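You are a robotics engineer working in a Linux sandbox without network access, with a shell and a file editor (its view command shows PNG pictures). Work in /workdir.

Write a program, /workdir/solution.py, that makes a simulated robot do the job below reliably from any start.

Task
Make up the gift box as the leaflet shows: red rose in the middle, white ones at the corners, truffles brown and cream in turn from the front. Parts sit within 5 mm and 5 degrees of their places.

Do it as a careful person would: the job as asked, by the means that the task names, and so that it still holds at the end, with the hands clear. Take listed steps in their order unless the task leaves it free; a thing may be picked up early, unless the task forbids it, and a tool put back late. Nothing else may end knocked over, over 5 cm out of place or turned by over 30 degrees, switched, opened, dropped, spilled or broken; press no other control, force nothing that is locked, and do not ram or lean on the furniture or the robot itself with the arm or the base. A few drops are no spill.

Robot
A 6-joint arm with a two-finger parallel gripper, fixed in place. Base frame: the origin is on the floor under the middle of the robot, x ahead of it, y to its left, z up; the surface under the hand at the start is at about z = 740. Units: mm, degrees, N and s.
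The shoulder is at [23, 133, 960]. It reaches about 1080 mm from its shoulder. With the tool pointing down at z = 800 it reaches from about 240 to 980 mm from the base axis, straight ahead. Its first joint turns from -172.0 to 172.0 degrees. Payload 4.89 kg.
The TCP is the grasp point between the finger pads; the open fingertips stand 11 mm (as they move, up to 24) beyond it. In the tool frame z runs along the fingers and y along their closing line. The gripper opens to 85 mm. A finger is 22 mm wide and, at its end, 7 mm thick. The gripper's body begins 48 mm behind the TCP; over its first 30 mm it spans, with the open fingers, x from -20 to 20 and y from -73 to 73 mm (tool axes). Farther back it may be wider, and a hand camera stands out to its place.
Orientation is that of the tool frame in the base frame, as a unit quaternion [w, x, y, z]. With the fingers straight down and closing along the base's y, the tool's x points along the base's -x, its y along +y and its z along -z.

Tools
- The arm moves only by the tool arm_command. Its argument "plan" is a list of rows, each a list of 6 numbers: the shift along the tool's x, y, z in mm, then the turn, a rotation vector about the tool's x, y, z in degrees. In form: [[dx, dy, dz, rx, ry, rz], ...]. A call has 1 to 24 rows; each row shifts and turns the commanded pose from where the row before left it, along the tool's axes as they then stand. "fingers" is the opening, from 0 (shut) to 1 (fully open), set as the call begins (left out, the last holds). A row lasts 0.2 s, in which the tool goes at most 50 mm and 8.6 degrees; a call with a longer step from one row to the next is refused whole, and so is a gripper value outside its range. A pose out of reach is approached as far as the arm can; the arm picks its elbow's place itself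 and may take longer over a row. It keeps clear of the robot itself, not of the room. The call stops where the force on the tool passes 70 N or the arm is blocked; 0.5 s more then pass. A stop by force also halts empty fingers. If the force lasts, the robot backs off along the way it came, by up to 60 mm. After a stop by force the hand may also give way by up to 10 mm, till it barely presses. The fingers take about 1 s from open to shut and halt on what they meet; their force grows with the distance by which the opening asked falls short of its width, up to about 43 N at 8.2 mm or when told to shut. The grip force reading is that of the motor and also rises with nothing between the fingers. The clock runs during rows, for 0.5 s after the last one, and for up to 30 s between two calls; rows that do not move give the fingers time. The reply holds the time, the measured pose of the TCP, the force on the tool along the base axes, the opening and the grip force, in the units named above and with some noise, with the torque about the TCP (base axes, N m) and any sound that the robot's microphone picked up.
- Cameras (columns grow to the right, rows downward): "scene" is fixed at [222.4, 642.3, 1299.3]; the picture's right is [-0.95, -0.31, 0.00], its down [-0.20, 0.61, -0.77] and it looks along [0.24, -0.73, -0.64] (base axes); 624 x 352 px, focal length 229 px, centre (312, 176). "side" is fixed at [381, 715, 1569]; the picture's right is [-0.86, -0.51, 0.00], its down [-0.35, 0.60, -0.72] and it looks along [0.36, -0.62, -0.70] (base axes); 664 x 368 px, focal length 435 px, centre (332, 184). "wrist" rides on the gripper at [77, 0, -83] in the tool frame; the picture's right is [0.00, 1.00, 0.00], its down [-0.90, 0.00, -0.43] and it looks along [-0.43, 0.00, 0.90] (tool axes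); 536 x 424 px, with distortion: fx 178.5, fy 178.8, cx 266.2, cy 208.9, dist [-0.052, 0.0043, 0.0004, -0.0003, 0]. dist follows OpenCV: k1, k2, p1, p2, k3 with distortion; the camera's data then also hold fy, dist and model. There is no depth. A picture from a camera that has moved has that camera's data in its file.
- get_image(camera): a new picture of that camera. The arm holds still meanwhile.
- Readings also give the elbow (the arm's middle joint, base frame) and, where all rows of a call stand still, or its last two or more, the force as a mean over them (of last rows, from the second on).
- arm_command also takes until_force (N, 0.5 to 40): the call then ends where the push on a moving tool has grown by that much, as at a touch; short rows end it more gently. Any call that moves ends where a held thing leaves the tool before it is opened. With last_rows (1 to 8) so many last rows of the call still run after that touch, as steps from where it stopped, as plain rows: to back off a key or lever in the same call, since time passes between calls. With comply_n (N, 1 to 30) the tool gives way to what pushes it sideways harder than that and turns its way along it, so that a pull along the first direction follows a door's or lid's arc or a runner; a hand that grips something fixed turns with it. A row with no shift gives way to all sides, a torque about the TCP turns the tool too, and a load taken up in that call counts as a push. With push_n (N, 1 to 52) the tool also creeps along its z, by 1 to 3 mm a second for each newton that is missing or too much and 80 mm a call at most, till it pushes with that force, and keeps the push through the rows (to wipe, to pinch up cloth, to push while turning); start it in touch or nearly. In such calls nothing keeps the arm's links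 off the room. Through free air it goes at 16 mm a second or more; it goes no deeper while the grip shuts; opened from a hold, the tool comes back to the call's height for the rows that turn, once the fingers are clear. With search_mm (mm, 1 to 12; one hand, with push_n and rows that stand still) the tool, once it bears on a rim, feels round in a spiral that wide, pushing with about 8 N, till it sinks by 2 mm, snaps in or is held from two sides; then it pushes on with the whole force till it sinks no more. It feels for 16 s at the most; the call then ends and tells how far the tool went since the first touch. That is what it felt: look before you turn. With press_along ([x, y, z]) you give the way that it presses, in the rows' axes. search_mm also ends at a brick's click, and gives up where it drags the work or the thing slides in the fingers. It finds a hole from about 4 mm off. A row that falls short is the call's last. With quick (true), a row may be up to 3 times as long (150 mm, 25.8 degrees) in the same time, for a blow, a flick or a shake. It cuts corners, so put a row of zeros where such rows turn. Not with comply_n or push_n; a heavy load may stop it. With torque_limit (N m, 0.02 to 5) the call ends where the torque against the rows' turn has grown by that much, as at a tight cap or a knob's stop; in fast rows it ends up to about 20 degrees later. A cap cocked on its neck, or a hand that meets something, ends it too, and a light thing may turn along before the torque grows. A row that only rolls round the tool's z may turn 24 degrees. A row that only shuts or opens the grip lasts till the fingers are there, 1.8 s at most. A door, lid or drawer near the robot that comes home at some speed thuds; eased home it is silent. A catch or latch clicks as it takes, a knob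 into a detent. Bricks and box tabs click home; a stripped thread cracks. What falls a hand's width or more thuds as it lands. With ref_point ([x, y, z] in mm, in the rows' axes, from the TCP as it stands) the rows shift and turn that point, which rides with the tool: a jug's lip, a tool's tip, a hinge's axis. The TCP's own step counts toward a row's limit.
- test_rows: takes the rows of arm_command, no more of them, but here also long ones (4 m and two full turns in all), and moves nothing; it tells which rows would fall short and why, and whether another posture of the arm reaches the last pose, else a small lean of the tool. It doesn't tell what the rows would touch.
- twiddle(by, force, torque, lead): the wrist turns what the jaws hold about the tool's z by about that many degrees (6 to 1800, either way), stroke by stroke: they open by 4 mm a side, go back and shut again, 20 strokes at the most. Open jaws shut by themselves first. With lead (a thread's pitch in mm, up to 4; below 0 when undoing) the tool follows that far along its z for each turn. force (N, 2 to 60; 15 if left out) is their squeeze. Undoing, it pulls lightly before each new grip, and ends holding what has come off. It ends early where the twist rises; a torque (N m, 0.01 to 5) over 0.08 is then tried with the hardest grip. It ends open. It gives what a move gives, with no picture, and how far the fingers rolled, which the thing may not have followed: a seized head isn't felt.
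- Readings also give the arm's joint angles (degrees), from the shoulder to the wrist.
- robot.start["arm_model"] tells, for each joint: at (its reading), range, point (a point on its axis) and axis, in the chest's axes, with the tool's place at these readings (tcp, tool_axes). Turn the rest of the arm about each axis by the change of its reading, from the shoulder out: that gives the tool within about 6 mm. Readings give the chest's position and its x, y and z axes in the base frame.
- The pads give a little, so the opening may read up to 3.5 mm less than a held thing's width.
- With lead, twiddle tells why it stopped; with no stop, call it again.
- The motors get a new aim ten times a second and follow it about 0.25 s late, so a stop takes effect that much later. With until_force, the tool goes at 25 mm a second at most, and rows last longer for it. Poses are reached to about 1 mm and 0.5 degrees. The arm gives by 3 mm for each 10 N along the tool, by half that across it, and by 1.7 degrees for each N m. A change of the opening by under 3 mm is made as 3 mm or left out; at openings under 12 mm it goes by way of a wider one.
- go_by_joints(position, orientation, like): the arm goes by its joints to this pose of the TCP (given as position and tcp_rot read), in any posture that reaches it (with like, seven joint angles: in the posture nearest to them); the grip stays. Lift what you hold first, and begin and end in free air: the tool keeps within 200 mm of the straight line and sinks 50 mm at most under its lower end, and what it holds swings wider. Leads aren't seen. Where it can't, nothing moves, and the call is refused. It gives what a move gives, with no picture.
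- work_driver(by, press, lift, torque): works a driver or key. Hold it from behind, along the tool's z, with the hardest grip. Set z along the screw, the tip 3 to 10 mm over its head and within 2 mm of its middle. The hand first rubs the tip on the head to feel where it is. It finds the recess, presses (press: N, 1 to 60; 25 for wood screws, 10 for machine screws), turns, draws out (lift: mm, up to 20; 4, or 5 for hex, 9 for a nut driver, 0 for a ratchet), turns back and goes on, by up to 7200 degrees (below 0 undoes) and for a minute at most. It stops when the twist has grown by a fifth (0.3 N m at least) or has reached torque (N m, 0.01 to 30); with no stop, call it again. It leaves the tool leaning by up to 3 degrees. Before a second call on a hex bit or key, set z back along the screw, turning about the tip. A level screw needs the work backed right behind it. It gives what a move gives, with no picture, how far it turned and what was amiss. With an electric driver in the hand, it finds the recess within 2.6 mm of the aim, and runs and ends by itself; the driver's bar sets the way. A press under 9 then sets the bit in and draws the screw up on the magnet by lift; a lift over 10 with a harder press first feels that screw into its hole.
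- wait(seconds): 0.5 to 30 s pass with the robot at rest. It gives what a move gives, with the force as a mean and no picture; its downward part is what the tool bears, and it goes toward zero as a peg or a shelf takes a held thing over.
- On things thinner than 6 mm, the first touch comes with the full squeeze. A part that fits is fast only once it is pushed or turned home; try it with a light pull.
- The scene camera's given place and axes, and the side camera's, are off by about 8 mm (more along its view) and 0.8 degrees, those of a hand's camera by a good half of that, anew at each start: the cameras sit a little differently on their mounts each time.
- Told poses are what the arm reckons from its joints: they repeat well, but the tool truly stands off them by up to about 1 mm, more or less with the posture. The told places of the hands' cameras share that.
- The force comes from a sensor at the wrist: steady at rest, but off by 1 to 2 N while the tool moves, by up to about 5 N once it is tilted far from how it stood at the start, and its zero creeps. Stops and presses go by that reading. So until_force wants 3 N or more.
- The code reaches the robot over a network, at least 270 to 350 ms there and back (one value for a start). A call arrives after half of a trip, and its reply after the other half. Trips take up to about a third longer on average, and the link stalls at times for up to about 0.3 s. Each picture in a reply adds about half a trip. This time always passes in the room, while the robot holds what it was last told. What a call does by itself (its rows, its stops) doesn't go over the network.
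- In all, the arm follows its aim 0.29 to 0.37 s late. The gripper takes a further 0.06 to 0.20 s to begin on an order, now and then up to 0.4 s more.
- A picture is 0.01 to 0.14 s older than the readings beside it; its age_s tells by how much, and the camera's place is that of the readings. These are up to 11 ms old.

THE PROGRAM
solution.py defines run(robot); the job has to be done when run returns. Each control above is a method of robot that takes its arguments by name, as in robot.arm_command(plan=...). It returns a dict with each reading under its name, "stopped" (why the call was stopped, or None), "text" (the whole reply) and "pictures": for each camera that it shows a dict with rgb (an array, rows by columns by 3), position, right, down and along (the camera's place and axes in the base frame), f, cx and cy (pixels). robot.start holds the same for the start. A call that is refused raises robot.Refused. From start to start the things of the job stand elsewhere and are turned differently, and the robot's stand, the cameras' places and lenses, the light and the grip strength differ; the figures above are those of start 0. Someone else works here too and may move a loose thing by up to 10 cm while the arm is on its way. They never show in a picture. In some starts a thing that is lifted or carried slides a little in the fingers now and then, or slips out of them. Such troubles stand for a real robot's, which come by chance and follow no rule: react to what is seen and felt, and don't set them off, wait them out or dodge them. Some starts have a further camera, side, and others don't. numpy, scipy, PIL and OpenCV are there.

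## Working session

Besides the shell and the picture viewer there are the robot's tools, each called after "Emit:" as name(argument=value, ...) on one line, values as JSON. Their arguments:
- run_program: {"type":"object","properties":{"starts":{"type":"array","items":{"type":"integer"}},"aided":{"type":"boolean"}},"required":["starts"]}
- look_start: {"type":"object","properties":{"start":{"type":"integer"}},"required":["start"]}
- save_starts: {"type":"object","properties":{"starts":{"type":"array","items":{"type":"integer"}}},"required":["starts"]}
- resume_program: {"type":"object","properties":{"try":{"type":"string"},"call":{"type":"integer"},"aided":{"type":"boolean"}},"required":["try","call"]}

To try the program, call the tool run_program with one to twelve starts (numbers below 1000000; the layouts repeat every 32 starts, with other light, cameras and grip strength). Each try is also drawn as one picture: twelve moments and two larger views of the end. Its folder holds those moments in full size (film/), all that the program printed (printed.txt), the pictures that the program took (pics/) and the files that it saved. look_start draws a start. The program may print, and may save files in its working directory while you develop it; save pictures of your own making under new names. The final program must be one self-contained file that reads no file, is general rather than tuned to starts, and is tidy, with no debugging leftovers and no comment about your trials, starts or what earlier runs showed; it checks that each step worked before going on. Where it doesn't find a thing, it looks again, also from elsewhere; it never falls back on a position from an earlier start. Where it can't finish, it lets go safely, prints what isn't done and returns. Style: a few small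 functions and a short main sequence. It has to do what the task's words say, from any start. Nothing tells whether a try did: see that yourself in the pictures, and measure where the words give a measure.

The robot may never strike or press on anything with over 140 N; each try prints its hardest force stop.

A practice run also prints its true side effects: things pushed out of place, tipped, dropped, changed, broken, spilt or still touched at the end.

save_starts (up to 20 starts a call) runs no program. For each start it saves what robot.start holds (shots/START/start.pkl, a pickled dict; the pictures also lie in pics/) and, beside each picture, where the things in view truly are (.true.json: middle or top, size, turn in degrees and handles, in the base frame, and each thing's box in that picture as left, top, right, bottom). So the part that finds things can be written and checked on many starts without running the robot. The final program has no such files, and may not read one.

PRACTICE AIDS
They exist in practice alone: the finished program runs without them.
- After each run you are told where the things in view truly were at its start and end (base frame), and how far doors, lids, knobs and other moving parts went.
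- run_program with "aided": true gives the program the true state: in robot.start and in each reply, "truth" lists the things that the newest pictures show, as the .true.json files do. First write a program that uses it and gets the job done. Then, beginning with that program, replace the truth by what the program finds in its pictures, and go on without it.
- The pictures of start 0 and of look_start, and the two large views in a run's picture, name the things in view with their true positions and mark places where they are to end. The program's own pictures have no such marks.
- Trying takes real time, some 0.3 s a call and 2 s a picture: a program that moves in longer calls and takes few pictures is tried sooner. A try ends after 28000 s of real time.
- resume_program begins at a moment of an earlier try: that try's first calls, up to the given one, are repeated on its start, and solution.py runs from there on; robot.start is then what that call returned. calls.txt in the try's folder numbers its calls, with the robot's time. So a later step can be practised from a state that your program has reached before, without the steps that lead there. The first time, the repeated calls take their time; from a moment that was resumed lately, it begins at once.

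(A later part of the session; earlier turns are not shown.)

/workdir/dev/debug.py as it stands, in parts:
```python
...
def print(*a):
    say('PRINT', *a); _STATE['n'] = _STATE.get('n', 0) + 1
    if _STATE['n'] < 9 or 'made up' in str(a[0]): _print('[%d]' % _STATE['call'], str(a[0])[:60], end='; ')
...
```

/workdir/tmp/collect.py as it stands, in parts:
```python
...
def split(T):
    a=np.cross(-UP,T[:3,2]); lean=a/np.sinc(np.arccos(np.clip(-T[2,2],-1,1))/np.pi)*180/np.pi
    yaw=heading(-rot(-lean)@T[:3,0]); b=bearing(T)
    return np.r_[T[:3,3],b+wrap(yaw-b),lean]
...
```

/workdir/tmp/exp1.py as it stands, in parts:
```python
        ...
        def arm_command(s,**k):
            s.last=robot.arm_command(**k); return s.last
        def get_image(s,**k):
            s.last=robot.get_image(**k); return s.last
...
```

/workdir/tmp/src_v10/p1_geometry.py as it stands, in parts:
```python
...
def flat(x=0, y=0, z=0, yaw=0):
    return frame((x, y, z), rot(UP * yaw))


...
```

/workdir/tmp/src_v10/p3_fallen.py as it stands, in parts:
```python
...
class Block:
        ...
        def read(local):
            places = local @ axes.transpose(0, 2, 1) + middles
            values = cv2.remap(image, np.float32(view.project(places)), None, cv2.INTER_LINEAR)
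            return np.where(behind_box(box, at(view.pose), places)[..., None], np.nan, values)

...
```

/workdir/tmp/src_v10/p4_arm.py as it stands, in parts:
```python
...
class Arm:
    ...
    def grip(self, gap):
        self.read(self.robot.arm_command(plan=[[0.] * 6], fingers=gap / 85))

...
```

View /workdir/tmp/m.png

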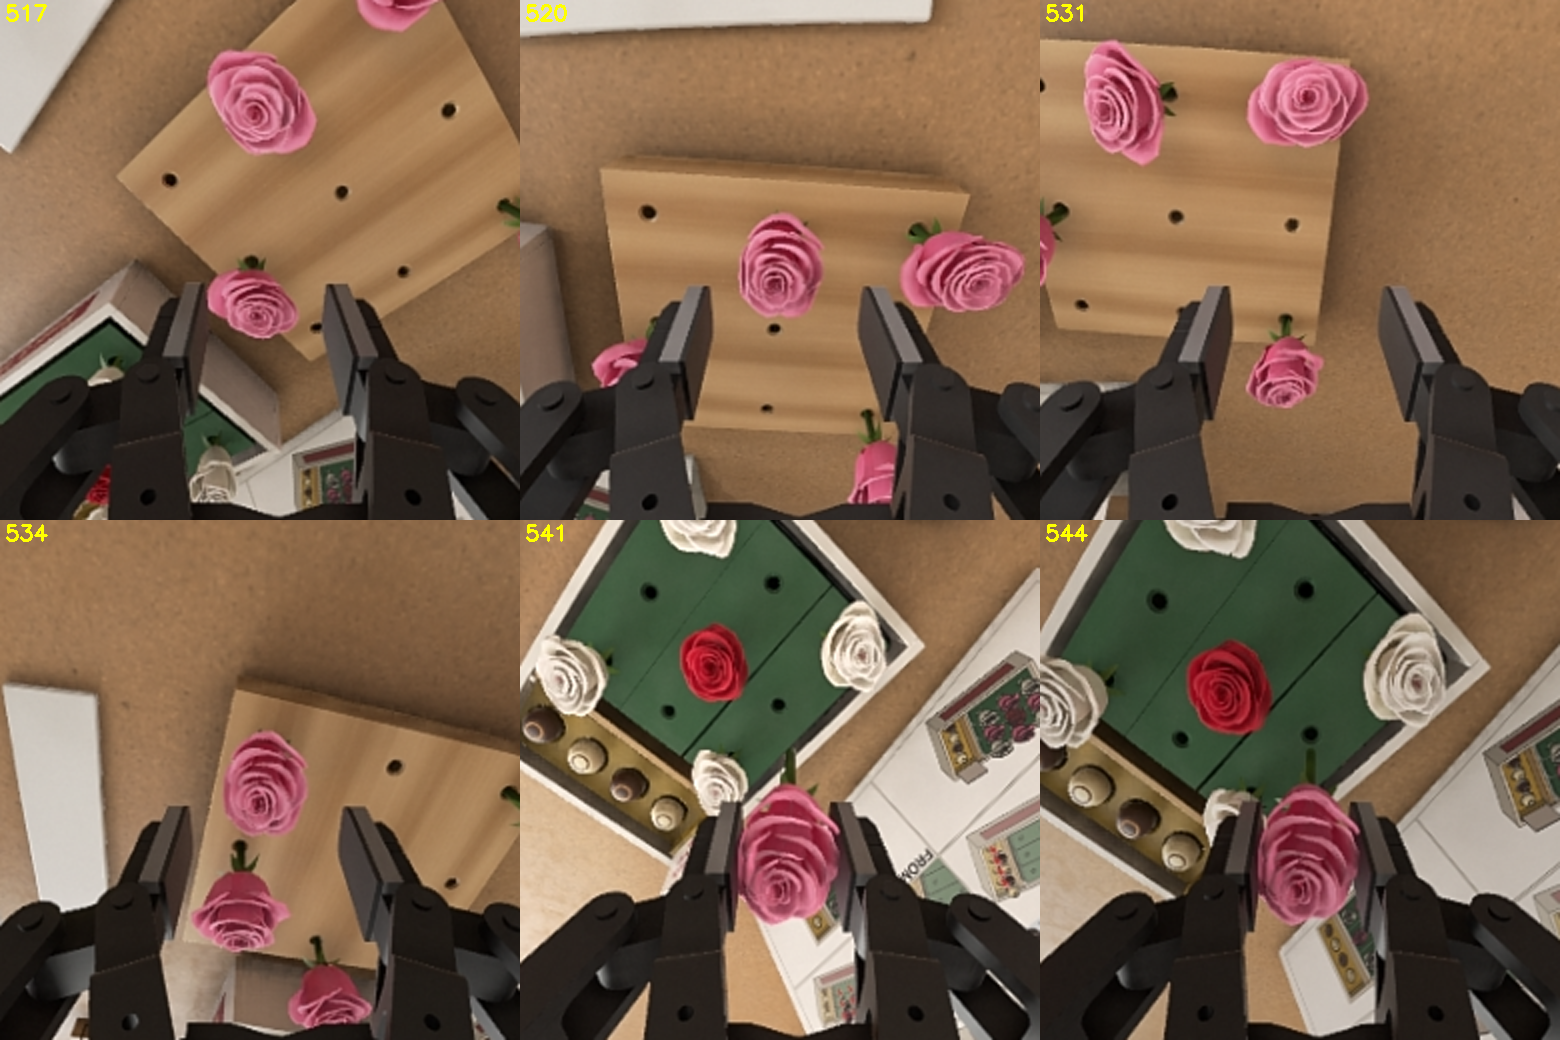

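Emit:
resume_program(try="077_start346", call=474)

```text
start 346: the program ran to its end; ended at 1038 s after 0 calls; force stops 0; side effects: gift rose7 broken; gift rose7 is still touched; picture: runs/078_start346/film.png
truly, at the start (base frame, mm): wooden gift box middle [799.0, -86.0, 770.0], turned -103.0 degrees; plywood divider middle [604.0, -109.0, 771.0], turned -8.0 degrees; plastic liner middle [645.0, -346.0, 758.0], turned -95.0 degrees; foam bar middle [836.0, -292.0, 762.0], turned 4.0 degrees; foam bar middle [948.0, -383.0, 762.0], turned 11.0 degrees; foam bar middle [883.0, -543.0, 762.0], turned 179.0 degrees; short rose middle [824.0, 287.0, 795.0], turned -100.0 degrees; short rose middle [899.0, 275.0, 795.0], turned -60.0 degrees; short rose middle [723.0, 152.0, 795.0], turned -20.0 degrees; short rose middle [796.0, 140.0, 795.0], turned 20.0 degrees; short rose middle [873.0, 123.0, 795.0], turned 60.0 degrees; short rose middle [747.0, 301.0, 795.0], turned 100.0 degrees; short rose middle [883.0, 200.0, 795.0], turned 140.0 degrees; short rose middle [735.0, 225.0, 795.0], turned 180.0 degrees; short rose middle [810.0, 212.0, 795.0], turned -140.0 degrees; truffle insert middle [662.0, -583.0, 765.0], turned 170.0 degrees
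truly, at the end (base frame, mm): wooden gift box middle [799.0, -86.0, 770.0], turned -103.0 degrees; plywood divider middle [785.0, -140.0, 773.0], turned 76.0 degrees; plastic liner middle [807.0, -47.0, 766.0], turned -103.0 degrees; foam bar middle [753.0, -36.0, 774.0], turned 77.0 degrees; foam bar middle [861.0, -61.0, 774.0], turned -103.0 degrees; foam bar middle [806.0, -48.0, 774.0], turned -103.0 degrees; short rose middle [767.0, 18.0, 801.0], turned -43.0 degrees; short rose middle [899.0, 275.0, 795.0], turned -60.0 degrees; short rose middle [873.0, -5.0, 801.0], turned -41.0 degrees; short rose middle [796.0, 140.0, 795.0], turned 20.0 degrees; short rose middle [808.0, -49.0, 801.0], turned 125.0 degrees; short rose middle [747.0, 301.0, 795.0], turned 100.0 degrees; short rose middle [740.0, -91.0, 801.0], turned 135.0 degrees; short rose middle [737.0, 225.0, 795.0], turned -180.0 degrees; short rose middle [848.0, -116.0, 801.0], turned 135.0 degrees; truffle insert middle [776.0, -178.0, 773.0], turned -103.0 degrees
{'time': 1037.6, 'position': [732.7, 225.0, 831.8], 'finger_gap': 32.5, 'grasp_force': 0.0, 'wrist_force': [0.1, 0.7, 0.5], 'stopped': None} 3, 89.6, 13.5]
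elbow: [325.9, 42.1, 1288.9]
joints allow a turn about the tool's z of: [160.0, -180.0]
chest position: [0.0, 0.1, 960.1]
chest axes: [[1.0, 0.0, 0.0], [0.0, 1.0, 0.0], [0.0, 0.0, 1.0]]
```

Emit:
resume_program(try="077_start346", call=473)

```text
start 346: the program ran to its end; ended at 1036 s after 0 calls; force stops 0; side effects: gift rose7 broken; gift rose7 is still touched; picture: runs/079_start346/film.png
truly, at the start (base frame, mm): wooden gift box middle [799.0, -86.0, 770.0], turned -103.0 degrees; plywood divider middle [604.0, -109.0, 771.0], turned -8.0 degrees; plastic liner middle [645.0, -346.0, 758.0], turned -95.0 degrees; foam bar middle [836.0, -292.0, 762.0], turned 4.0 degrees; foam bar middle [948.0, -383.0, 762.0], turned 11.0 degrees; foam bar middle [883.0, -543.0, 762.0], turned 179.0 degrees; short rose middle [824.0, 287.0, 795.0], turned -100.0 degrees; short rose middle [899.0, 275.0, 795.0], turned -60.0 degrees; short rose middle [723.0, 152.0, 795.0], turned -20.0 degrees; short rose middle [796.0, 140.0, 795.0], turned 20.0 degrees; short rose middle [873.0, 123.0, 795.0], turned 60.0 degrees; short rose middle [747.0, 301.0, 795.0], turned 100.0 degrees; short rose middle [883.0, 200.0, 795.0], turned 140.0 degrees; short rose middle [735.0, 225.0, 795.0], turned 180.0 degrees; short rose middle [810.0, 212.0, 795.0], turned -140.0 degrees; truffle insert middle [662.0, -583.0, 765.0], turned 170.0 degrees
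truly, at the end (base frame, mm): wooden gift box middle [799.0, -86.0, 770.0], turned -103.0 degrees; plywood divider middle [785.0, -140.0, 773.0], turned 76.0 degrees; plastic liner middle [807.0, -47.0, 766.0], turned -103.0 degrees; foam bar middle [753.0, -36.0, 774.0], turned 77.0 degrees; foam bar middle [861.0, -61.0, 774.0], turned -103.0 degrees; foam bar middle [806.0, -48.0, 774.0], turned -103.0 degrees; short rose middle [767.0, 18.0, 801.0], turned -43.0 degrees; short rose middle [899.0, 275.0, 795.0], turned -60.0 degrees; short rose middle [873.0, -5.0, 801.0], turned -41.0 degrees; short rose middle [796.0, 140.0, 795.0], turned 20.0 degrees; short rose middle [808.0, -49.0, 801.0], turned 125.0 degrees; short rose middle [747.0, 301.0, 795.0], turned 100.0 degrees; short rose middle [740.0, -91.0, 801.0], turned 135.0 degrees; short rose middle [736.0, 226.0, 795.0], turned -180.0 degrees; short rose middle [848.0, -116.0, 801.0], turned 135.0 degrees; truffle insert middle [776.0, -178.0, 773.0], turned -103.0 degrees
{'time': 1035.7, 'position': [732.7, 224.9, 831.6], 'finger_gap': 37.5, 'grasp_force': 1.0, 'wrist_force': [-0.1, 0.6, 0.9], 'stopped': 'stopped in row 1: the held thing left the tool; the commanded pose is now the measured one'} .0, -180.0]
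chest position: [0.0, 0.1, 960.1]
chest axes: [[1.0, 0.0, 0.0], [0.0, 1.0, 0.0], [0.0, 0.0, 1.0]]
stopped in row 1: the held thing left the tool; the commanded pose is now the measured one
```

```bash
cd /workdir && for r in runs/076_*; do echo -n "$r: "; grep -A40 "INSTALL red" $r/log.txt >/dev/null; awk '/INSTALL red/{p=1} p&&/grip (2|3)[0-9]\.[0-9] ->/{printf "%s>%s/%s ", $4,$6,$7}' $r/log.txt | cut -c1-260; echo; done; sed -n '/^def fingertip/,/^$/p' src/*.py; grep -n "class Head" -A75 src/p2_vision.py
```

```text
runs/076_start325: 28.4>33.9/f11.7 28.8>33.9/f12.0 28.8>34.3/f11.8 28.8>34.3/f11.4 28.8>34.3/f11.9 27.3>32.4/f11.8 27.3>32.4/f11.9 27.3>32.4/f10.5 27.3>32.4/f11.7 

runs/076_start326: 28.8>33.7/f13.1 29.2>33.7/f12.6 29.2>33.7/f12.3 29.2>34.0/f13.1 29.2>33.7/f12.7 27.7>32.3/f10.4 27.7>32.3/f11.1 27.7>32.3/f12.5 27.7>32.3/f12.5 

runs/076_start327: 28.9>33.2/f15.4 29.3>34.1/f15.7 29.3>34.1/f13.8 29.3>32.9/f11.3 29.3>34.1/f16.1 27.8>31.9/f13.7 39.9>39.7/f0.1 27.8>31.9/f13.0 39.9>39.7/f0.0 27.8>31.9/f13.0 39.9>39.7/f0.0 27.8>31.6/f12.4 39.3>40.0/f0.1 

runs/076_start328: 29.2>33.6/f13.0 29.6>33.9/f13.6 29.6>33.3/f12.8 29.6>33.6/f12.9 29.6>33.6/f12.4 28.1>32.3/f12.1 28.1>32.0/f11.7 28.1>32.3/f11.3 28.1>32.3/f12.4 

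runs/076_start329: 28.6>33.9/f11.1 29.0>34.3/f11.4 29.0>34.3/f10.6 29.0>34.3/f10.8 29.0>33.9/f10.9 27.5>32.4/f10.6 27.5>32.4/f10.2 27.5>32.4/f10.7 27.5>32.4/f10.3 

runs/076_start330: 29.8>34.0/f13.7 30.2>33.7/f11.8 30.2>33.7/f13.1 30.2>34.0/f13.5 30.2>33.7/f12.9 28.7>32.3/f11.0 28.7>32.0/f12.6 28.7>32.3/f13.4 28.7>32.0/f12.4 

runs/076_start331: 29.2>32.6/f13.0 29.6>32.6/f11.5 29.6>32.6/f13.5 29.6>32.6/f12.2 29.6>32.6/f10.6 28.1>31.6/f10.7 39.6>39.4/f0.1 28.1>31.6/f13.3 39.6>40.1/f0.0 28.1>31.3/f12.1 39.3>40.1/f0.1 28.1>32.0/f14.5 

runs/076_start332: 29.5>33.7/f14.4 29.9>33.2/f12.2 29.9>34.1/f13.0 29.9>33.7/f12.5 29.9>33.7/f13.8 28.4>32.3/f13.1 28.4>31.9/f11.7 39.9>40.5/f0.1 28.4>31.9/f12.7 39.9>40.0/f0.1 28.4>31.9/f10.4 39.9>40.5/f0.0 

runs/076_start333: 28.0>33.9/f10.0 28.4>34.5/f10.3 28.4>34.5/f10.8 28.4>34.5/f10.5 28.4>33.9/f10.5 26.9>32.7/f9.0 26.9>32.4/f9.6 26.9>32.4/f9.5 26.9>32.4/f10.3 

runs/076_start334: 29.1>32.4/f11.5 29.5>33.5/f17.4 29.5>33.2/f13.3 29.5>33.2/f13.1 29.5>32.4/f10.5 28.0>31.6/f11.6 39.6>40.5/f0.0 28.0>31.6/f13.8 39.6>40.0/f0.0 28.0>31.3/f10.6 39.3>40.0/f0.1 28.0>32.4/f15.1 39.6>40.5/f0.1 

runs/076_start335: 29.2>33.6/f12.4 29.6>34.5/f13.3 29.6>33.9/f14.7 29.6>33.9/f12.3 29.6>33.6/f12.1 28.1>32.4/f12.2 28.1>32.4/f10.9 28.1>32.1/f12.0 39.5>39.3/f0.0 28.1>32.4/f14.2 

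runs/076_start336: 29.0>34.0/f12.4 29.4>34.3/f12.0 29.4>34.0/f11.4 29.4>34.0/f11.9 29.4>33.2/f11.7 27.9>32.5/f11.7 27.9>32.5/f11.4 27.9>32.5/f11.6 27.9>32.5/f11.3 

def fingertip(gap):
    """How far the fingertips stand beyond the TCP."""
    return np.interp(gap, [0, 25, 40, 55, 70, 85], [24.3, 24.1, 22.8, 20.2, 16.6, 11.1])

206:class Head(Shape):
207-    """A rose, found as a blob of its colour. Its x runs along the head's longer side."""
208-
209-    def fit(self, view, pose, *_, **__):
210-        return pose, self.tinted(view, pose)
211-
212-    def search(self, view, base, radius, *_, **__):
213-        rgb, seen, places = view.top_view(base @ flat(z=self.top), radius + 36, self.grain)
214-        mask = ndimage.binary_closing(coloured(rgb, self.colour), iterations=2)
215-        mask = ndimage.binary_opening(ndimage.binary_fill_holes(mask), iterations=2) & seen
216-        density = blur(mask, 11 / self.grain) - blur(mask, 24 / self.grain)
217-        found = []
218-        for spot in places[(density == ndimage.maximum_filter(density, 15)) & (density > .2)]:
219-            for _ in range(4):
220-                distance = norm(places - spot, axis=2)
221-                head = places[mask & (distance < 30)]
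222-                spot = head.mean(0)
223-            spread, axes = np.linalg.eigh(np.cov(head[:, :2].T))
224-            short, long = 4 * np.sqrt(spread)
225-            around = (mask | ~seen)[(distance > 31) & (distance < 35)].mean()
226-            if 29 < short < 50 and 38 < long < 62 and norm(spot) < radius:
227-                found.append((base @ flat(*spot, heading(axes[:, 1])), 1 - 2 * around))
228-        return sorted(found, key=lambda f: -f[1])
229-
230-
231-class Strip(Shape):
232-    """An upright card, found from above as a thin white line. Its y runs along the line."""
233-
234-    def fit(self, view, pose, *_, **__):
235-        return pose, len(self.search(view, pose, 14))
236-
237-    def search(self, view, base, radius, *_, **__):
238-        rgb, seen, places = view.top_view(base @ flat(z=self.top), radius + 40, self.grain)
239-        whiteness = tones(rgb) @ [1, -1, -2]
240-        ridge = whiteness - ndimage.grey_opening(whiteness, size=round(15 / self.grain))
241-        peak = np.maximum(ndimage.maximum_filter(ridge, round(25 / self.grain)), .7)
242-        labels = ndimage.label((ridge > peak / 2) & coloured(rgb, self.colour) & seen, np.ones((3, 3)))[0]
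243-        found = []
244-        for label in np.nonzero(np.bincount(labels.ravel())[1:] * self.grain ** 2 > 50)[0] + 1:
245-            line = places[labels == label]
246-            spread, axes = np.linalg.eigh(np.cov(line[:, :2].T))
247-            along, across = (line[:, :2] @ axes[:, ::-1]).T
248-            middle = axes @ [across.mean(), (along.min() + along.max()) / 2]
249-            if spread[0] < 12 and 49 < np.ptp(along) < 75 and norm(middle) < radius:
250-                found.append((base @ flat(*middle, 0, wrap(heading(axes[:, 0]), 180)), 1 - norm(middle) / 1000))
251-        return sorted(found, key=lambda f: -f[1])
252-
253-
254-def edge(middle, normal, length, wall=0):
255-    """Probes along a straight edge: point, outward normal, height of the wall below, weight."""
256-    count = max(int(length / 7), 3)
257-    return [[*(middle + t * np.cross(UP, normal)), *normal, wall, 1 / count]
258-            for t in np.linspace(-length / 2, length / 2, count)]
259-
260-
261-def rectangle(width, depth, z, wall=0, way=1, corner=3, sides=(X, -X, Y, -Y)):
262-    """The edges of a block's top, or with way -1 of an opening."""
263-    size = np.array([width, depth, 0])
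264-    return [probe for n in sides for probe in
265-            edge(n * size / 2 + UP * z, n * way, max(size.sum() - abs(n) @ size - 2 * corner, .5), wall)]
266-
267-
268-def circle(diameter, z, way=1, centre=(0, 0), count=12, wall=0):
269-    normals = [unit(360 * i / count) for i in range(count)]
270-    return [[*(n * diameter / 2 + [*centre, z]), *n * way, wall, .7 / count] for n in normals]
271-
272-
273-def stem_end(view, plane):
274-    """Where a held rose's stem, a line of a yellower green than the foam's, ends in a plane of the hand; or None."""
275-    rgb, _, places = view.top_view(view.tool @ plane, 40, .5)
276-    green = np.maximum(np.minimum(rgb @ [1, 0, -.92], rgb @ [-2, 2, 0]), 0)
277-    ridge = ndimage.uniform_filter1d(green - ndimage.grey_opening(green, size=(41, 1)), 7, axis=0)
278-    xs, ys = places[0, :, 0], places[:, 0, 1]
279-    lines = np.array([tip + (tip - head) * xs / 60 for tip in np.arange(-26, 26.1, .5) for head in range(-12, 13)])
280-    free = (xs > -12) & (xs < 24)
281-    along = ridge[np.searchsorted(ys[:-1], lines - .25), range(len(xs))] * free
```

```bash
cd /workdir && ls -t tmp/*.py | head -8; cat tmp/exp1.py | head -60; cat > solution.py <<'E'
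def run(robot):
    s = robot.start
    print({k: s[k] for k in ('time', 'position', 'tcp_rot', 'finger_gap', 'grasp_force', 'wrist_force', 'stopped')})
    robot.get_image(camera='wrist')
    for g in (44, 40, 36, 32, 28):
        s = robot.arm_command(plan=[[0.] * 6], fingers=g / 85)
        print(g, {k: s[k] for k in ('finger_gap', 'grasp_force', 'wrist_force', 'stopped')})
        robot.get_image(camera='wrist')
E
```

```text
tmp/final_v10.py
tmp/x5.py
tmp/t6.py
tmp/t5.py
tmp/x4.py
tmp/t4.py
tmp/t3.py
tmp/t2.py

import pickle
def run(robot):
    LOG=open('log.txt','w'); T={}
    class R:
        start=robot.start
        def arm_command(s,**k):
            s.last=robot.arm_command(**k); return s.last
        def get_image(s,**k):
            s.last=robot.get_image(**k); return s.last
    rb=R(); arm=Arm(rb)
    def say(*a): LOG.write(' '.join(map(str,a))+'\n'); LOG.flush()
    def near(name,p): return min([t for t in rb.last['truth'] if name in t['name']],key=lambda t:norm(np.array(t['centre'])-p))
    arm.look_at(np.array([750,-150,740.]),400,-90)
    for name,part,gy in (('foam',BAR,0),('liner',LINER,90),('divider',DIVIDER,90)):
        arm.look_at(np.array([700,-150,740.]),400,-90)
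        c=np.array(near(name,np.array([0,0,760]))['centre'],float)
        for k in range(8):
            try:
                arm.look_at(c,230); t=near(name,c); c=np.array(t['centre'],float)
                if t['tilt']>3 or c[2]>775: say(name,'lost',t); break
                depth=(9,25)[k%2]
                yaw=heading(c)+wrap(t['yaw']+gy-heading(c),180)
                P=flat(*c[:2],t['foot_top_z'][0],yaw-gy); g=hand([82.6*(name=='liner'),0,part.shape.top-depth+fingertip(part.width)],gy)
                G=P@g; arm.grip(part.opening); arm.travel(shifted(G,UP*40)); arm.lower(G); arm.grip(part.closing[0]); s='%s d%d t%.0f gap %.1f f%.0f:'%(name,depth,rb.last['time'],arm.gap,rb.last['grasp_force'])
                h0=carry(inv(arm.pose),c); up=shifted(G,UP*(CRUISE-G[2,3])); far=shifted(up,-100*unit(heading(c))+150*unit(heading(c)+90))
                for goal,kw in ((shifted(G,UP*45),dict(step=15)),(up,{}),(far,{}),(up,{}),(shifted(G,UP*30),{})):
                    arm.go(goal,**kw); t=near(name,carry(arm.pose,h0)); s+=' (%.0f %.0f %.0f t%d)'%(*(carry(inv(arm.pose),t['centre'])-h0),t['tilt'])
                arm.lower(G); arm.grip(part.opening); arm.rise(60); say(s)
            except Slip:
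                say(s,'SLIP at',at(arm.pose).round(),'t%.0f'%rb.last['time']); arm.rise(60); c=np.r_[at(arm.pose)[:2],760]
            except Exception as e: say('ERR',repr(e)); break
```

Emit:
resume_program(try="077_start346", call=472)

```text
start 346: the program ran to its end; ended at 1045 s after 11 calls; force stops 0; side effects: gift rose7 broken; gift rose7 is still touched; picture: runs/080_start346/film.png
truly, at the start (base frame, mm): wooden gift box middle [799.0, -86.0, 770.0], turned -103.0 degrees; plywood divider middle [604.0, -109.0, 771.0], turned -8.0 degrees; plastic liner middle [645.0, -346.0, 758.0], turned -95.0 degrees; foam bar middle [836.0, -292.0, 762.0], turned 4.0 degrees; foam bar middle [948.0, -383.0, 762.0], turned 11.0 degrees; foam bar middle [883.0, -543.0, 762.0], turned 179.0 degrees; short rose middle [824.0, 287.0, 795.0], turned -100.0 degrees; short rose middle [899.0, 275.0, 795.0], turned -60.0 degrees; short rose middle [723.0, 152.0, 795.0], turned -20.0 degrees; short rose middle [796.0, 140.0, 795.0], turned 20.0 degrees; short rose middle [873.0, 123.0, 795.0], turned 60.0 degrees; short rose middle [747.0, 301.0, 795.0], turned 100.0 degrees; short rose middle [883.0, 200.0, 795.0], turned 140.0 degrees; short rose middle [735.0, 225.0, 795.0], turned 180.0 degrees; short rose middle [810.0, 212.0, 795.0], turned -140.0 degrees; truffle insert middle [662.0, -583.0, 765.0], turned 170.0 degrees
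truly, at the end (base frame, mm): wooden gift box middle [799.0, -86.0, 770.0], turned -103.0 degrees; plywood divider middle [785.0, -140.0, 773.0], turned 76.0 degrees; plastic liner middle [807.0, -47.0, 766.0], turned -103.0 degrees; foam bar middle [753.0, -36.0, 774.0], turned 77.0 degrees; foam bar middle [861.0, -61.0, 774.0], turned -103.0 degrees; foam bar middle [806.0, -48.0, 774.0], turned -103.0 degrees; short rose middle [767.0, 18.0, 801.0], turned -43.0 degrees; short rose middle [899.0, 275.0, 795.0], turned -60.0 degrees; short rose middle [873.0, -5.0, 801.0], turned -41.0 degrees; short rose middle [796.0, 140.0, 795.0], turned 20.0 degrees; short rose middle [808.0, -49.0, 801.0], turned 125.0 degrees; short rose middle [747.0, 301.0, 795.0], turned 100.0 degrees; short rose middle [740.0, -91.0, 801.0], turned 135.0 degrees; short rose middle [737.0, 226.0, 795.0], turned -180.0 degrees; short rose middle [848.0, -116.0, 801.0], turned 135.0 degrees; truffle insert middle [776.0, -178.0, 773.0], turned -103.0 degrees
{'time': 1033.3, 'position': [732.8, 224.9, 831.6], 'tcp_rot': [0.0, 0.052, 0.999, 0.003], 'finger_gap': 52.1, 'grasp_force': 0.0, 'wrist_force': [-0.6, 0.8, 0.7], 'stopped': None}
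44 {'finger_gap': 44.0, 'grasp_force': 0.2, 'wrist_force': [-0.5, 0.7, 1.1], 'stopped': None}
40 {'finger_gap': 40.0, 'grasp_force': 0.1, 'wrist_force': [-0.6, 0.8, 1.1], 'stopped': None}
36 {'finger_gap': 36.1, 'grasp_force': 0.0, 'wrist_force': [-0.4, 0.8, 1.0], 'stopped': None}
32 {'finger_gap': 32.5, 'grasp_force': 0.0, 'wrist_force': [-0.2, 0.8, 1.0], 'stopped': 'stopped in row 1: the held thing left the tool; the commanded pose is now the measured one'}
28 {'finger_gap': 28.3, 'grasp_force': 1.6, 'wrist_force': [-0.2, 0.7, 1.0], 'stopped': 'stopped in row 1: the held thing left the tool; the commanded pose is now the measured one'}
```

```bash
cd /workdir && python3 -c "
import cv2,numpy as np,glob
fs=sorted(glob.glob('runs/080_start346/pics/*_wrist.png'))[-6:]
print(fs)
ims=[cv2.putText(cv2.resize(cv2.imread(f)[190:350,186:346],None,fx=3,fy=3,interpolation=cv2.INTER_CUBIC),f.split('/')[-1][:3],(5,20),0,.7,(0,255,255),2) for f in fs]
cv2.imwrite('tmp/m.png',np.vstack([np.hstack(ims[i:i+3]) for i in range(0,6,3)]))
"; cat > solution.py <<'E'
def run(robot):
    s = robot.start
    for g in (44, 40, 36):
        s = robot.arm_command(plan=[[0.] * 6], fingers=g / 85)
        print(g, {k: s[k] for k in ('finger_gap', 'grasp_force', 'wrist_force', 'stopped')})
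E
```

```text
['runs/080_start346/pics/527_wrist.png', 'runs/080_start346/pics/529_wrist.png', 'runs/080_start346/pics/531_wrist.png', 'runs/080_start346/pics/533_wrist.png', 'runs/080_start346/pics/535_wrist.png', 'runs/080_start346/pics/537_wrist.png']
```

View /workdir/tmp/m.png

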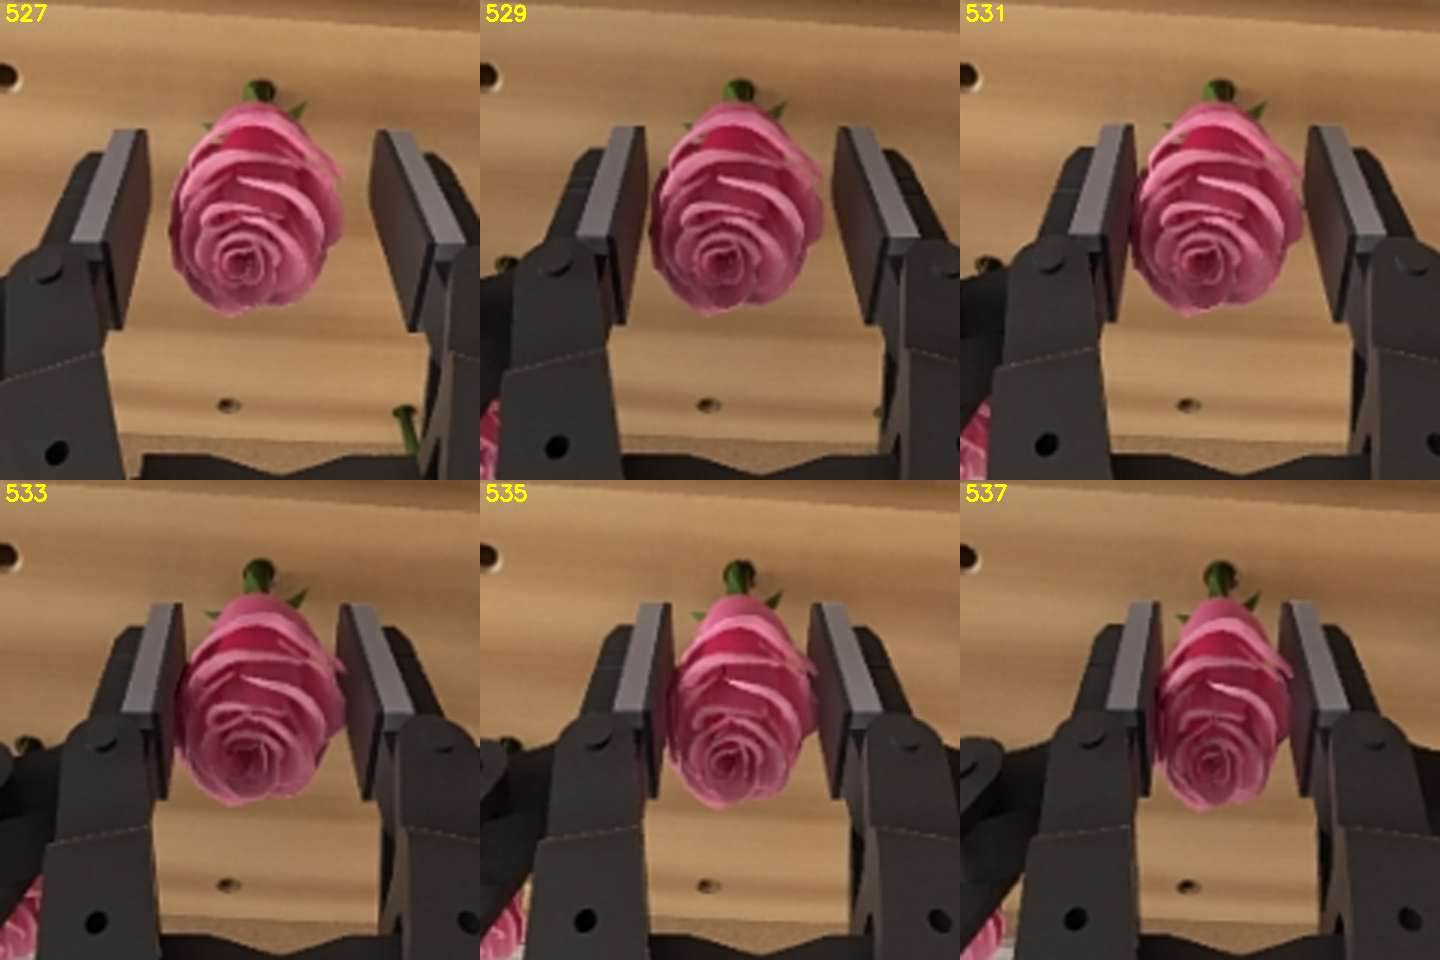

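Emit:
resume_program(try="077_start346", call=472)

```text
start 346: the program ran to its end; ended at 1038 s after 3 calls; force stops 0; side effects: none; picture: runs/081_start346/film.png
truly, at the start (base frame, mm): wooden gift box middle [799.0, -86.0, 770.0], turned -103.0 degrees; plywood divider middle [604.0, -109.0, 771.0], turned -8.0 degrees; plastic liner middle [645.0, -346.0, 758.0], turned -95.0 degrees; foam bar middle [836.0, -292.0, 762.0], turned 4.0 degrees; foam bar middle [948.0, -383.0, 762.0], turned 11.0 degrees; foam bar middle [883.0, -543.0, 762.0], turned 179.0 degrees; short rose middle [824.0, 287.0, 795.0], turned -100.0 degrees; short rose middle [899.0, 275.0, 795.0], turned -60.0 degrees; short rose middle [723.0, 152.0, 795.0], turned -20.0 degrees; short rose middle [796.0, 140.0, 795.0], turned 20.0 degrees; short rose middle [873.0, 123.0, 795.0], turned 60.0 degrees; short rose middle [747.0, 301.0, 795.0], turned 100.0 degrees; short rose middle [883.0, 200.0, 795.0], turned 140.0 degrees; short rose middle [735.0, 225.0, 795.0], turned 180.0 degrees; short rose middle [810.0, 212.0, 795.0], turned -140.0 degrees; truffle insert middle [662.0, -583.0, 765.0], turned 170.0 degrees
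truly, at the end (base frame, mm): wooden gift box middle [799.0, -86.0, 770.0], turned -103.0 degrees; plywood divider middle [785.0, -140.0, 773.0], turned 76.0 degrees; foam bar middle [753.0, -36.0, 774.0], turned 77.0 degrees; foam bar middle [861.0, -61.0, 774.0], turned -103.0 degrees; foam bar middle [806.0, -48.0, 774.0], turned -103.0 degrees; short rose middle [767.0, 18.0, 801.0], turned -43.0 degrees; short rose middle [899.0, 275.0, 795.0], turned -60.0 degrees; short rose middle [873.0, -5.0, 801.0], turned -41.0 degrees; short rose middle [796.0, 140.0, 795.0], turned 20.0 degrees; short rose middle [808.0, -49.0, 801.0], turned 125.0 degrees; short rose middle [747.0, 301.0, 795.0], turned 100.0 degrees; short rose middle [740.0, -91.0, 801.0], turned 135.0 degrees; short rose middle [736.0, 226.0, 795.0], turned -180.0 degrees; short rose middle [848.0, -116.0, 801.0], turned 135.0 degrees; truffle insert middle [776.0, -178.0, 773.0], turned -103.0 degrees; chocolate truffle middle [786.0, -180.0, 788.0], turned -103.0 degrees
44 {'finger_gap': 44.0, 'grasp_force': 0.0, 'wrist_force': [-0.4, 0.8, 1.0], 'stopped': None}
40 {'finger_gap': 40.0, 'grasp_force': 0.1, 'wrist_force': [-0.4, 0.8, 0.9], 'stopped': None}
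36 {'finger_gap': 36.1, 'grasp_force': 0.0, 'wrist_force': [-0.3, 0.7, 0.7], 'stopped': None}
```

```bash
cd /workdir && cat > tmp/mk.sh <<'E'
#!/bin/bash
# mk.sh "row" "gaps"
cat > /workdir/solution.py <<P
def run(robot):
    row = $1
    if any(row): robot.arm_command(plan=[row])
    for g in $2:
        s = robot.arm_command(plan=[[0.] * 6], fingers=g / 85)
        print(g, s['position'], s['finger_gap'], s['grasp_force'], s['wrist_force'], bool(s['stopped']))
    s = robot.arm_command(plan=[[0.] * 6], fingers=52 / 85)
P
E
chmod +x tmp/mk.sh; tmp/mk.sh "[-2.5,0,0,0,0,0]" "(28,)"; grep -h "rose" runs/080_start346/pics/*.true.json 2>/dev/null | head -3; cat tmp/x5.py | head -50
```

```text
def _exp(s, step):
    arm, bench, part = s.arm, s.bench, step.part
    _STATE['k'] = k = _STATE.get('k', -1) + 1
    rng = np.random.default_rng(k); out = []; d = _DS[k]; F = []
    sg = bench.locate(part, s.parts); goal, pose = s.plan_grip(step, sg)
    arm.grip(52); arm.travel(shifted(goal, UP * 45)); arm.enter(goal, 28)
    for i in range(_N):
        c = part.closing_for(arm.strength) + d
        r = arm.read(arm.robot.arm_command(plan=[[0.] * 6], fingers=c / 85)); F.append(arm.squeeze)
        if r['stopped'] or arm.squeeze < 4:
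            out.append('#%d %.1f/%.1f%s' % (i, arm.gap, arm.squeeze, '!' * bool(r['stopped'])))
        arm.grip(52)
        if len(out) == 2: break
        arm.go(goal @ flat(*rng.normal(0, [.8, .8, .7]), rng.normal(0, 2.5)))
    say('EXP', part.name, at(sg.pose)[:2].round(), 'd', d, 'c %.1f' % c, len(F), np.percentile(F, [0, 20, 50, 80, 100]), *out)
    bench.loose.remove(sg); arm.rise(60)
    return True
Job.install = _exp
```

Emit:
resume_program(try="077_start346", call=472)

```text
start 346: the program ran to its end; ended at 1039 s after 3 calls; force stops 0; side effects: none; picture: runs/082_start346/film.png
truly, at the start (base frame, mm): wooden gift box middle [799.0, -86.0, 770.0], turned -103.0 degrees; plywood divider middle [604.0, -109.0, 771.0], turned -8.0 degrees; plastic liner middle [645.0, -346.0, 758.0], turned -95.0 degrees; foam bar middle [836.0, -292.0, 762.0], turned 4.0 degrees; foam bar middle [948.0, -383.0, 762.0], turned 11.0 degrees; foam bar middle [883.0, -543.0, 762.0], turned 179.0 degrees; short rose middle [824.0, 287.0, 795.0], turned -100.0 degrees; short rose middle [899.0, 275.0, 795.0], turned -60.0 degrees; short rose middle [723.0, 152.0, 795.0], turned -20.0 degrees; short rose middle [796.0, 140.0, 795.0], turned 20.0 degrees; short rose middle [873.0, 123.0, 795.0], turned 60.0 degrees; short rose middle [747.0, 301.0, 795.0], turned 100.0 degrees; short rose middle [883.0, 200.0, 795.0], turned 140.0 degrees; short rose middle [735.0, 225.0, 795.0], turned 180.0 degrees; short rose middle [810.0, 212.0, 795.0], turned -140.0 degrees; truffle insert middle [662.0, -583.0, 765.0], turned 170.0 degrees
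truly, at the end (base frame, mm): wooden gift box middle [799.0, -86.0, 770.0], turned -103.0 degrees; plywood divider middle [785.0, -140.0, 773.0], turned 76.0 degrees; foam bar middle [753.0, -36.0, 774.0], turned 77.0 degrees; foam bar middle [861.0, -61.0, 774.0], turned -103.0 degrees; foam bar middle [806.0, -48.0, 774.0], turned -103.0 degrees; short rose middle [767.0, 18.0, 801.0], turned -43.0 degrees; short rose middle [899.0, 275.0, 795.0], turned -60.0 degrees; short rose middle [873.0, -5.0, 801.0], turned -41.0 degrees; short rose middle [796.0, 140.0, 795.0], turned 20.0 degrees; short rose middle [808.0, -49.0, 801.0], turned 125.0 degrees; short rose middle [747.0, 301.0, 795.0], turned 100.0 degrees; short rose middle [740.0, -91.0, 801.0], turned 135.0 degrees; short rose middle [735.0, 225.0, 795.0], turned -180.0 degrees; short rose middle [848.0, -116.0, 801.0], turned 135.0 degrees; truffle insert middle [776.0, -178.0, 773.0], turned -103.0 degrees; chocolate truffle middle [786.0, -180.0, 788.0], turned -103.0 degrees
28 [735.7, 224.7, 832.0] 30.8 12.0 [-0.7, 0.5, 3.4] False
```

```bash
cd /workdir && cat > tmp/x6.py <<'E'

import pickle
def run(robot):
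    arm = Arm(robot); goal = arm.pose @ flat(-2.3); rng = np.random.default_rng(_SEED); out = []
    def rose():
        r = robot.get_image(camera='wrist') if not out else last[0]
        return min([t for t in r['truth'] if 'rose' in t['name']], key=lambda t: norm(np.array(t['centre'])[:2] - at(goal)[:2]))
    last = [None]
    for i in range(_N):
        d = rng.uniform(-1, 1, 4) * _R
        arm.go(goal @ flat(*d)); 
        last[0] = r = arm.read(robot.arm_command(plan=[[0.] * 6])); t = rose(); pose = arm.pose
        r = arm.read(robot.arm_command(plan=[[0.] * 6], fingers=_C / 85))
        out.append(dict(d=d, pose=pose, t=t, gap=arm.gap, f=arm.squeeze, stop=r['stopped'], F=r['wrist_force'], t1=min([t for t in r['truth'] if 'rose' in t['name']], key=lambda t: norm(np.array(t['centre'])[:2] - at(goal)[:2]))))
        arm.grip(52)
        pickle.dump(out, open('exp.pkl', 'wb'))
    print(sum(bool(o['stop']) for o in out), len(out))
E
cat src/p[0-9]_*.py tmp/x6.py > solution.py; echo "_SEED=0; _N=200; _R=np.array([5,2,3,8]); _C=28." >> solution.py
```

```text
(no output)
```

Emit:
resume_program(try="077_start346", call=472, aided=true)

```text
start 346: the program ran to its end; ended at 2204 s after 801 calls; force stops 0; side effects: gift rose7 broken; picture: runs/083_start346/film.png
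truly, at the start (base frame, mm): wooden gift box middle [799.0, -86.0, 770.0], turned -103.0 degrees; plywood divider middle [604.0, -109.0, 771.0], turned -8.0 degrees; plastic liner middle [645.0, -346.0, 758.0], turned -95.0 degrees; foam bar middle [836.0, -292.0, 762.0], turned 4.0 degrees; foam bar middle [948.0, -383.0, 762.0], turned 11.0 degrees; foam bar middle [883.0, -543.0, 762.0], turned 179.0 degrees; short rose middle [824.0, 287.0, 795.0], turned -100.0 degrees; short rose middle [899.0, 275.0, 795.0], turned -60.0 degrees; short rose middle [723.0, 152.0, 795.0], turned -20.0 degrees; short rose middle [796.0, 140.0, 795.0], turned 20.0 degrees; short rose middle [873.0, 123.0, 795.0], turned 60.0 degrees; short rose middle [747.0, 301.0, 795.0], turned 100.0 degrees; short rose middle [883.0, 200.0, 795.0], turned 140.0 degrees; short rose middle [735.0, 225.0, 795.0], turned 180.0 degrees; short rose middle [810.0, 212.0, 795.0], turned -140.0 degrees; truffle insert middle [662.0, -583.0, 765.0], turned 170.0 degrees
truly, at the end (base frame, mm): wooden gift box middle [799.0, -86.0, 770.0], turned -103.0 degrees; plywood divider middle [785.0, -140.0, 773.0], turned 76.0 degrees; foam bar middle [753.0, -36.0, 774.0], turned 77.0 degrees; foam bar middle [861.0, -61.0, 774.0], turned -103.0 degrees; foam bar middle [806.0, -48.0, 774.0], turned -103.0 degrees; short rose middle [767.0, 18.0, 801.0], turned -43.0 degrees; short rose middle [899.0, 276.0, 795.0], turned -60.0 degrees; short rose middle [873.0, -5.0, 801.0], turned -41.0 degrees; short rose middle [795.0, 140.0, 795.0], turned 20.0 degrees; short rose middle [808.0, -49.0, 801.0], turned 125.0 degrees; short rose middle [746.0, 300.0, 795.0], turned 100.0 degrees; short rose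 middle [740.0, -91.0, 801.0], turned 135.0 degrees; short rose middle [738.0, 226.0, 795.0], turned -172.0 degrees; short rose middle [848.0, -116.0, 801.0], turned 135.0 degrees; truffle insert middle [776.0, -178.0, 773.0], turned -103.0 degrees; chocolate truffle middle [786.0, -180.0, 788.0], turned -103.0 degrees
2 200
```

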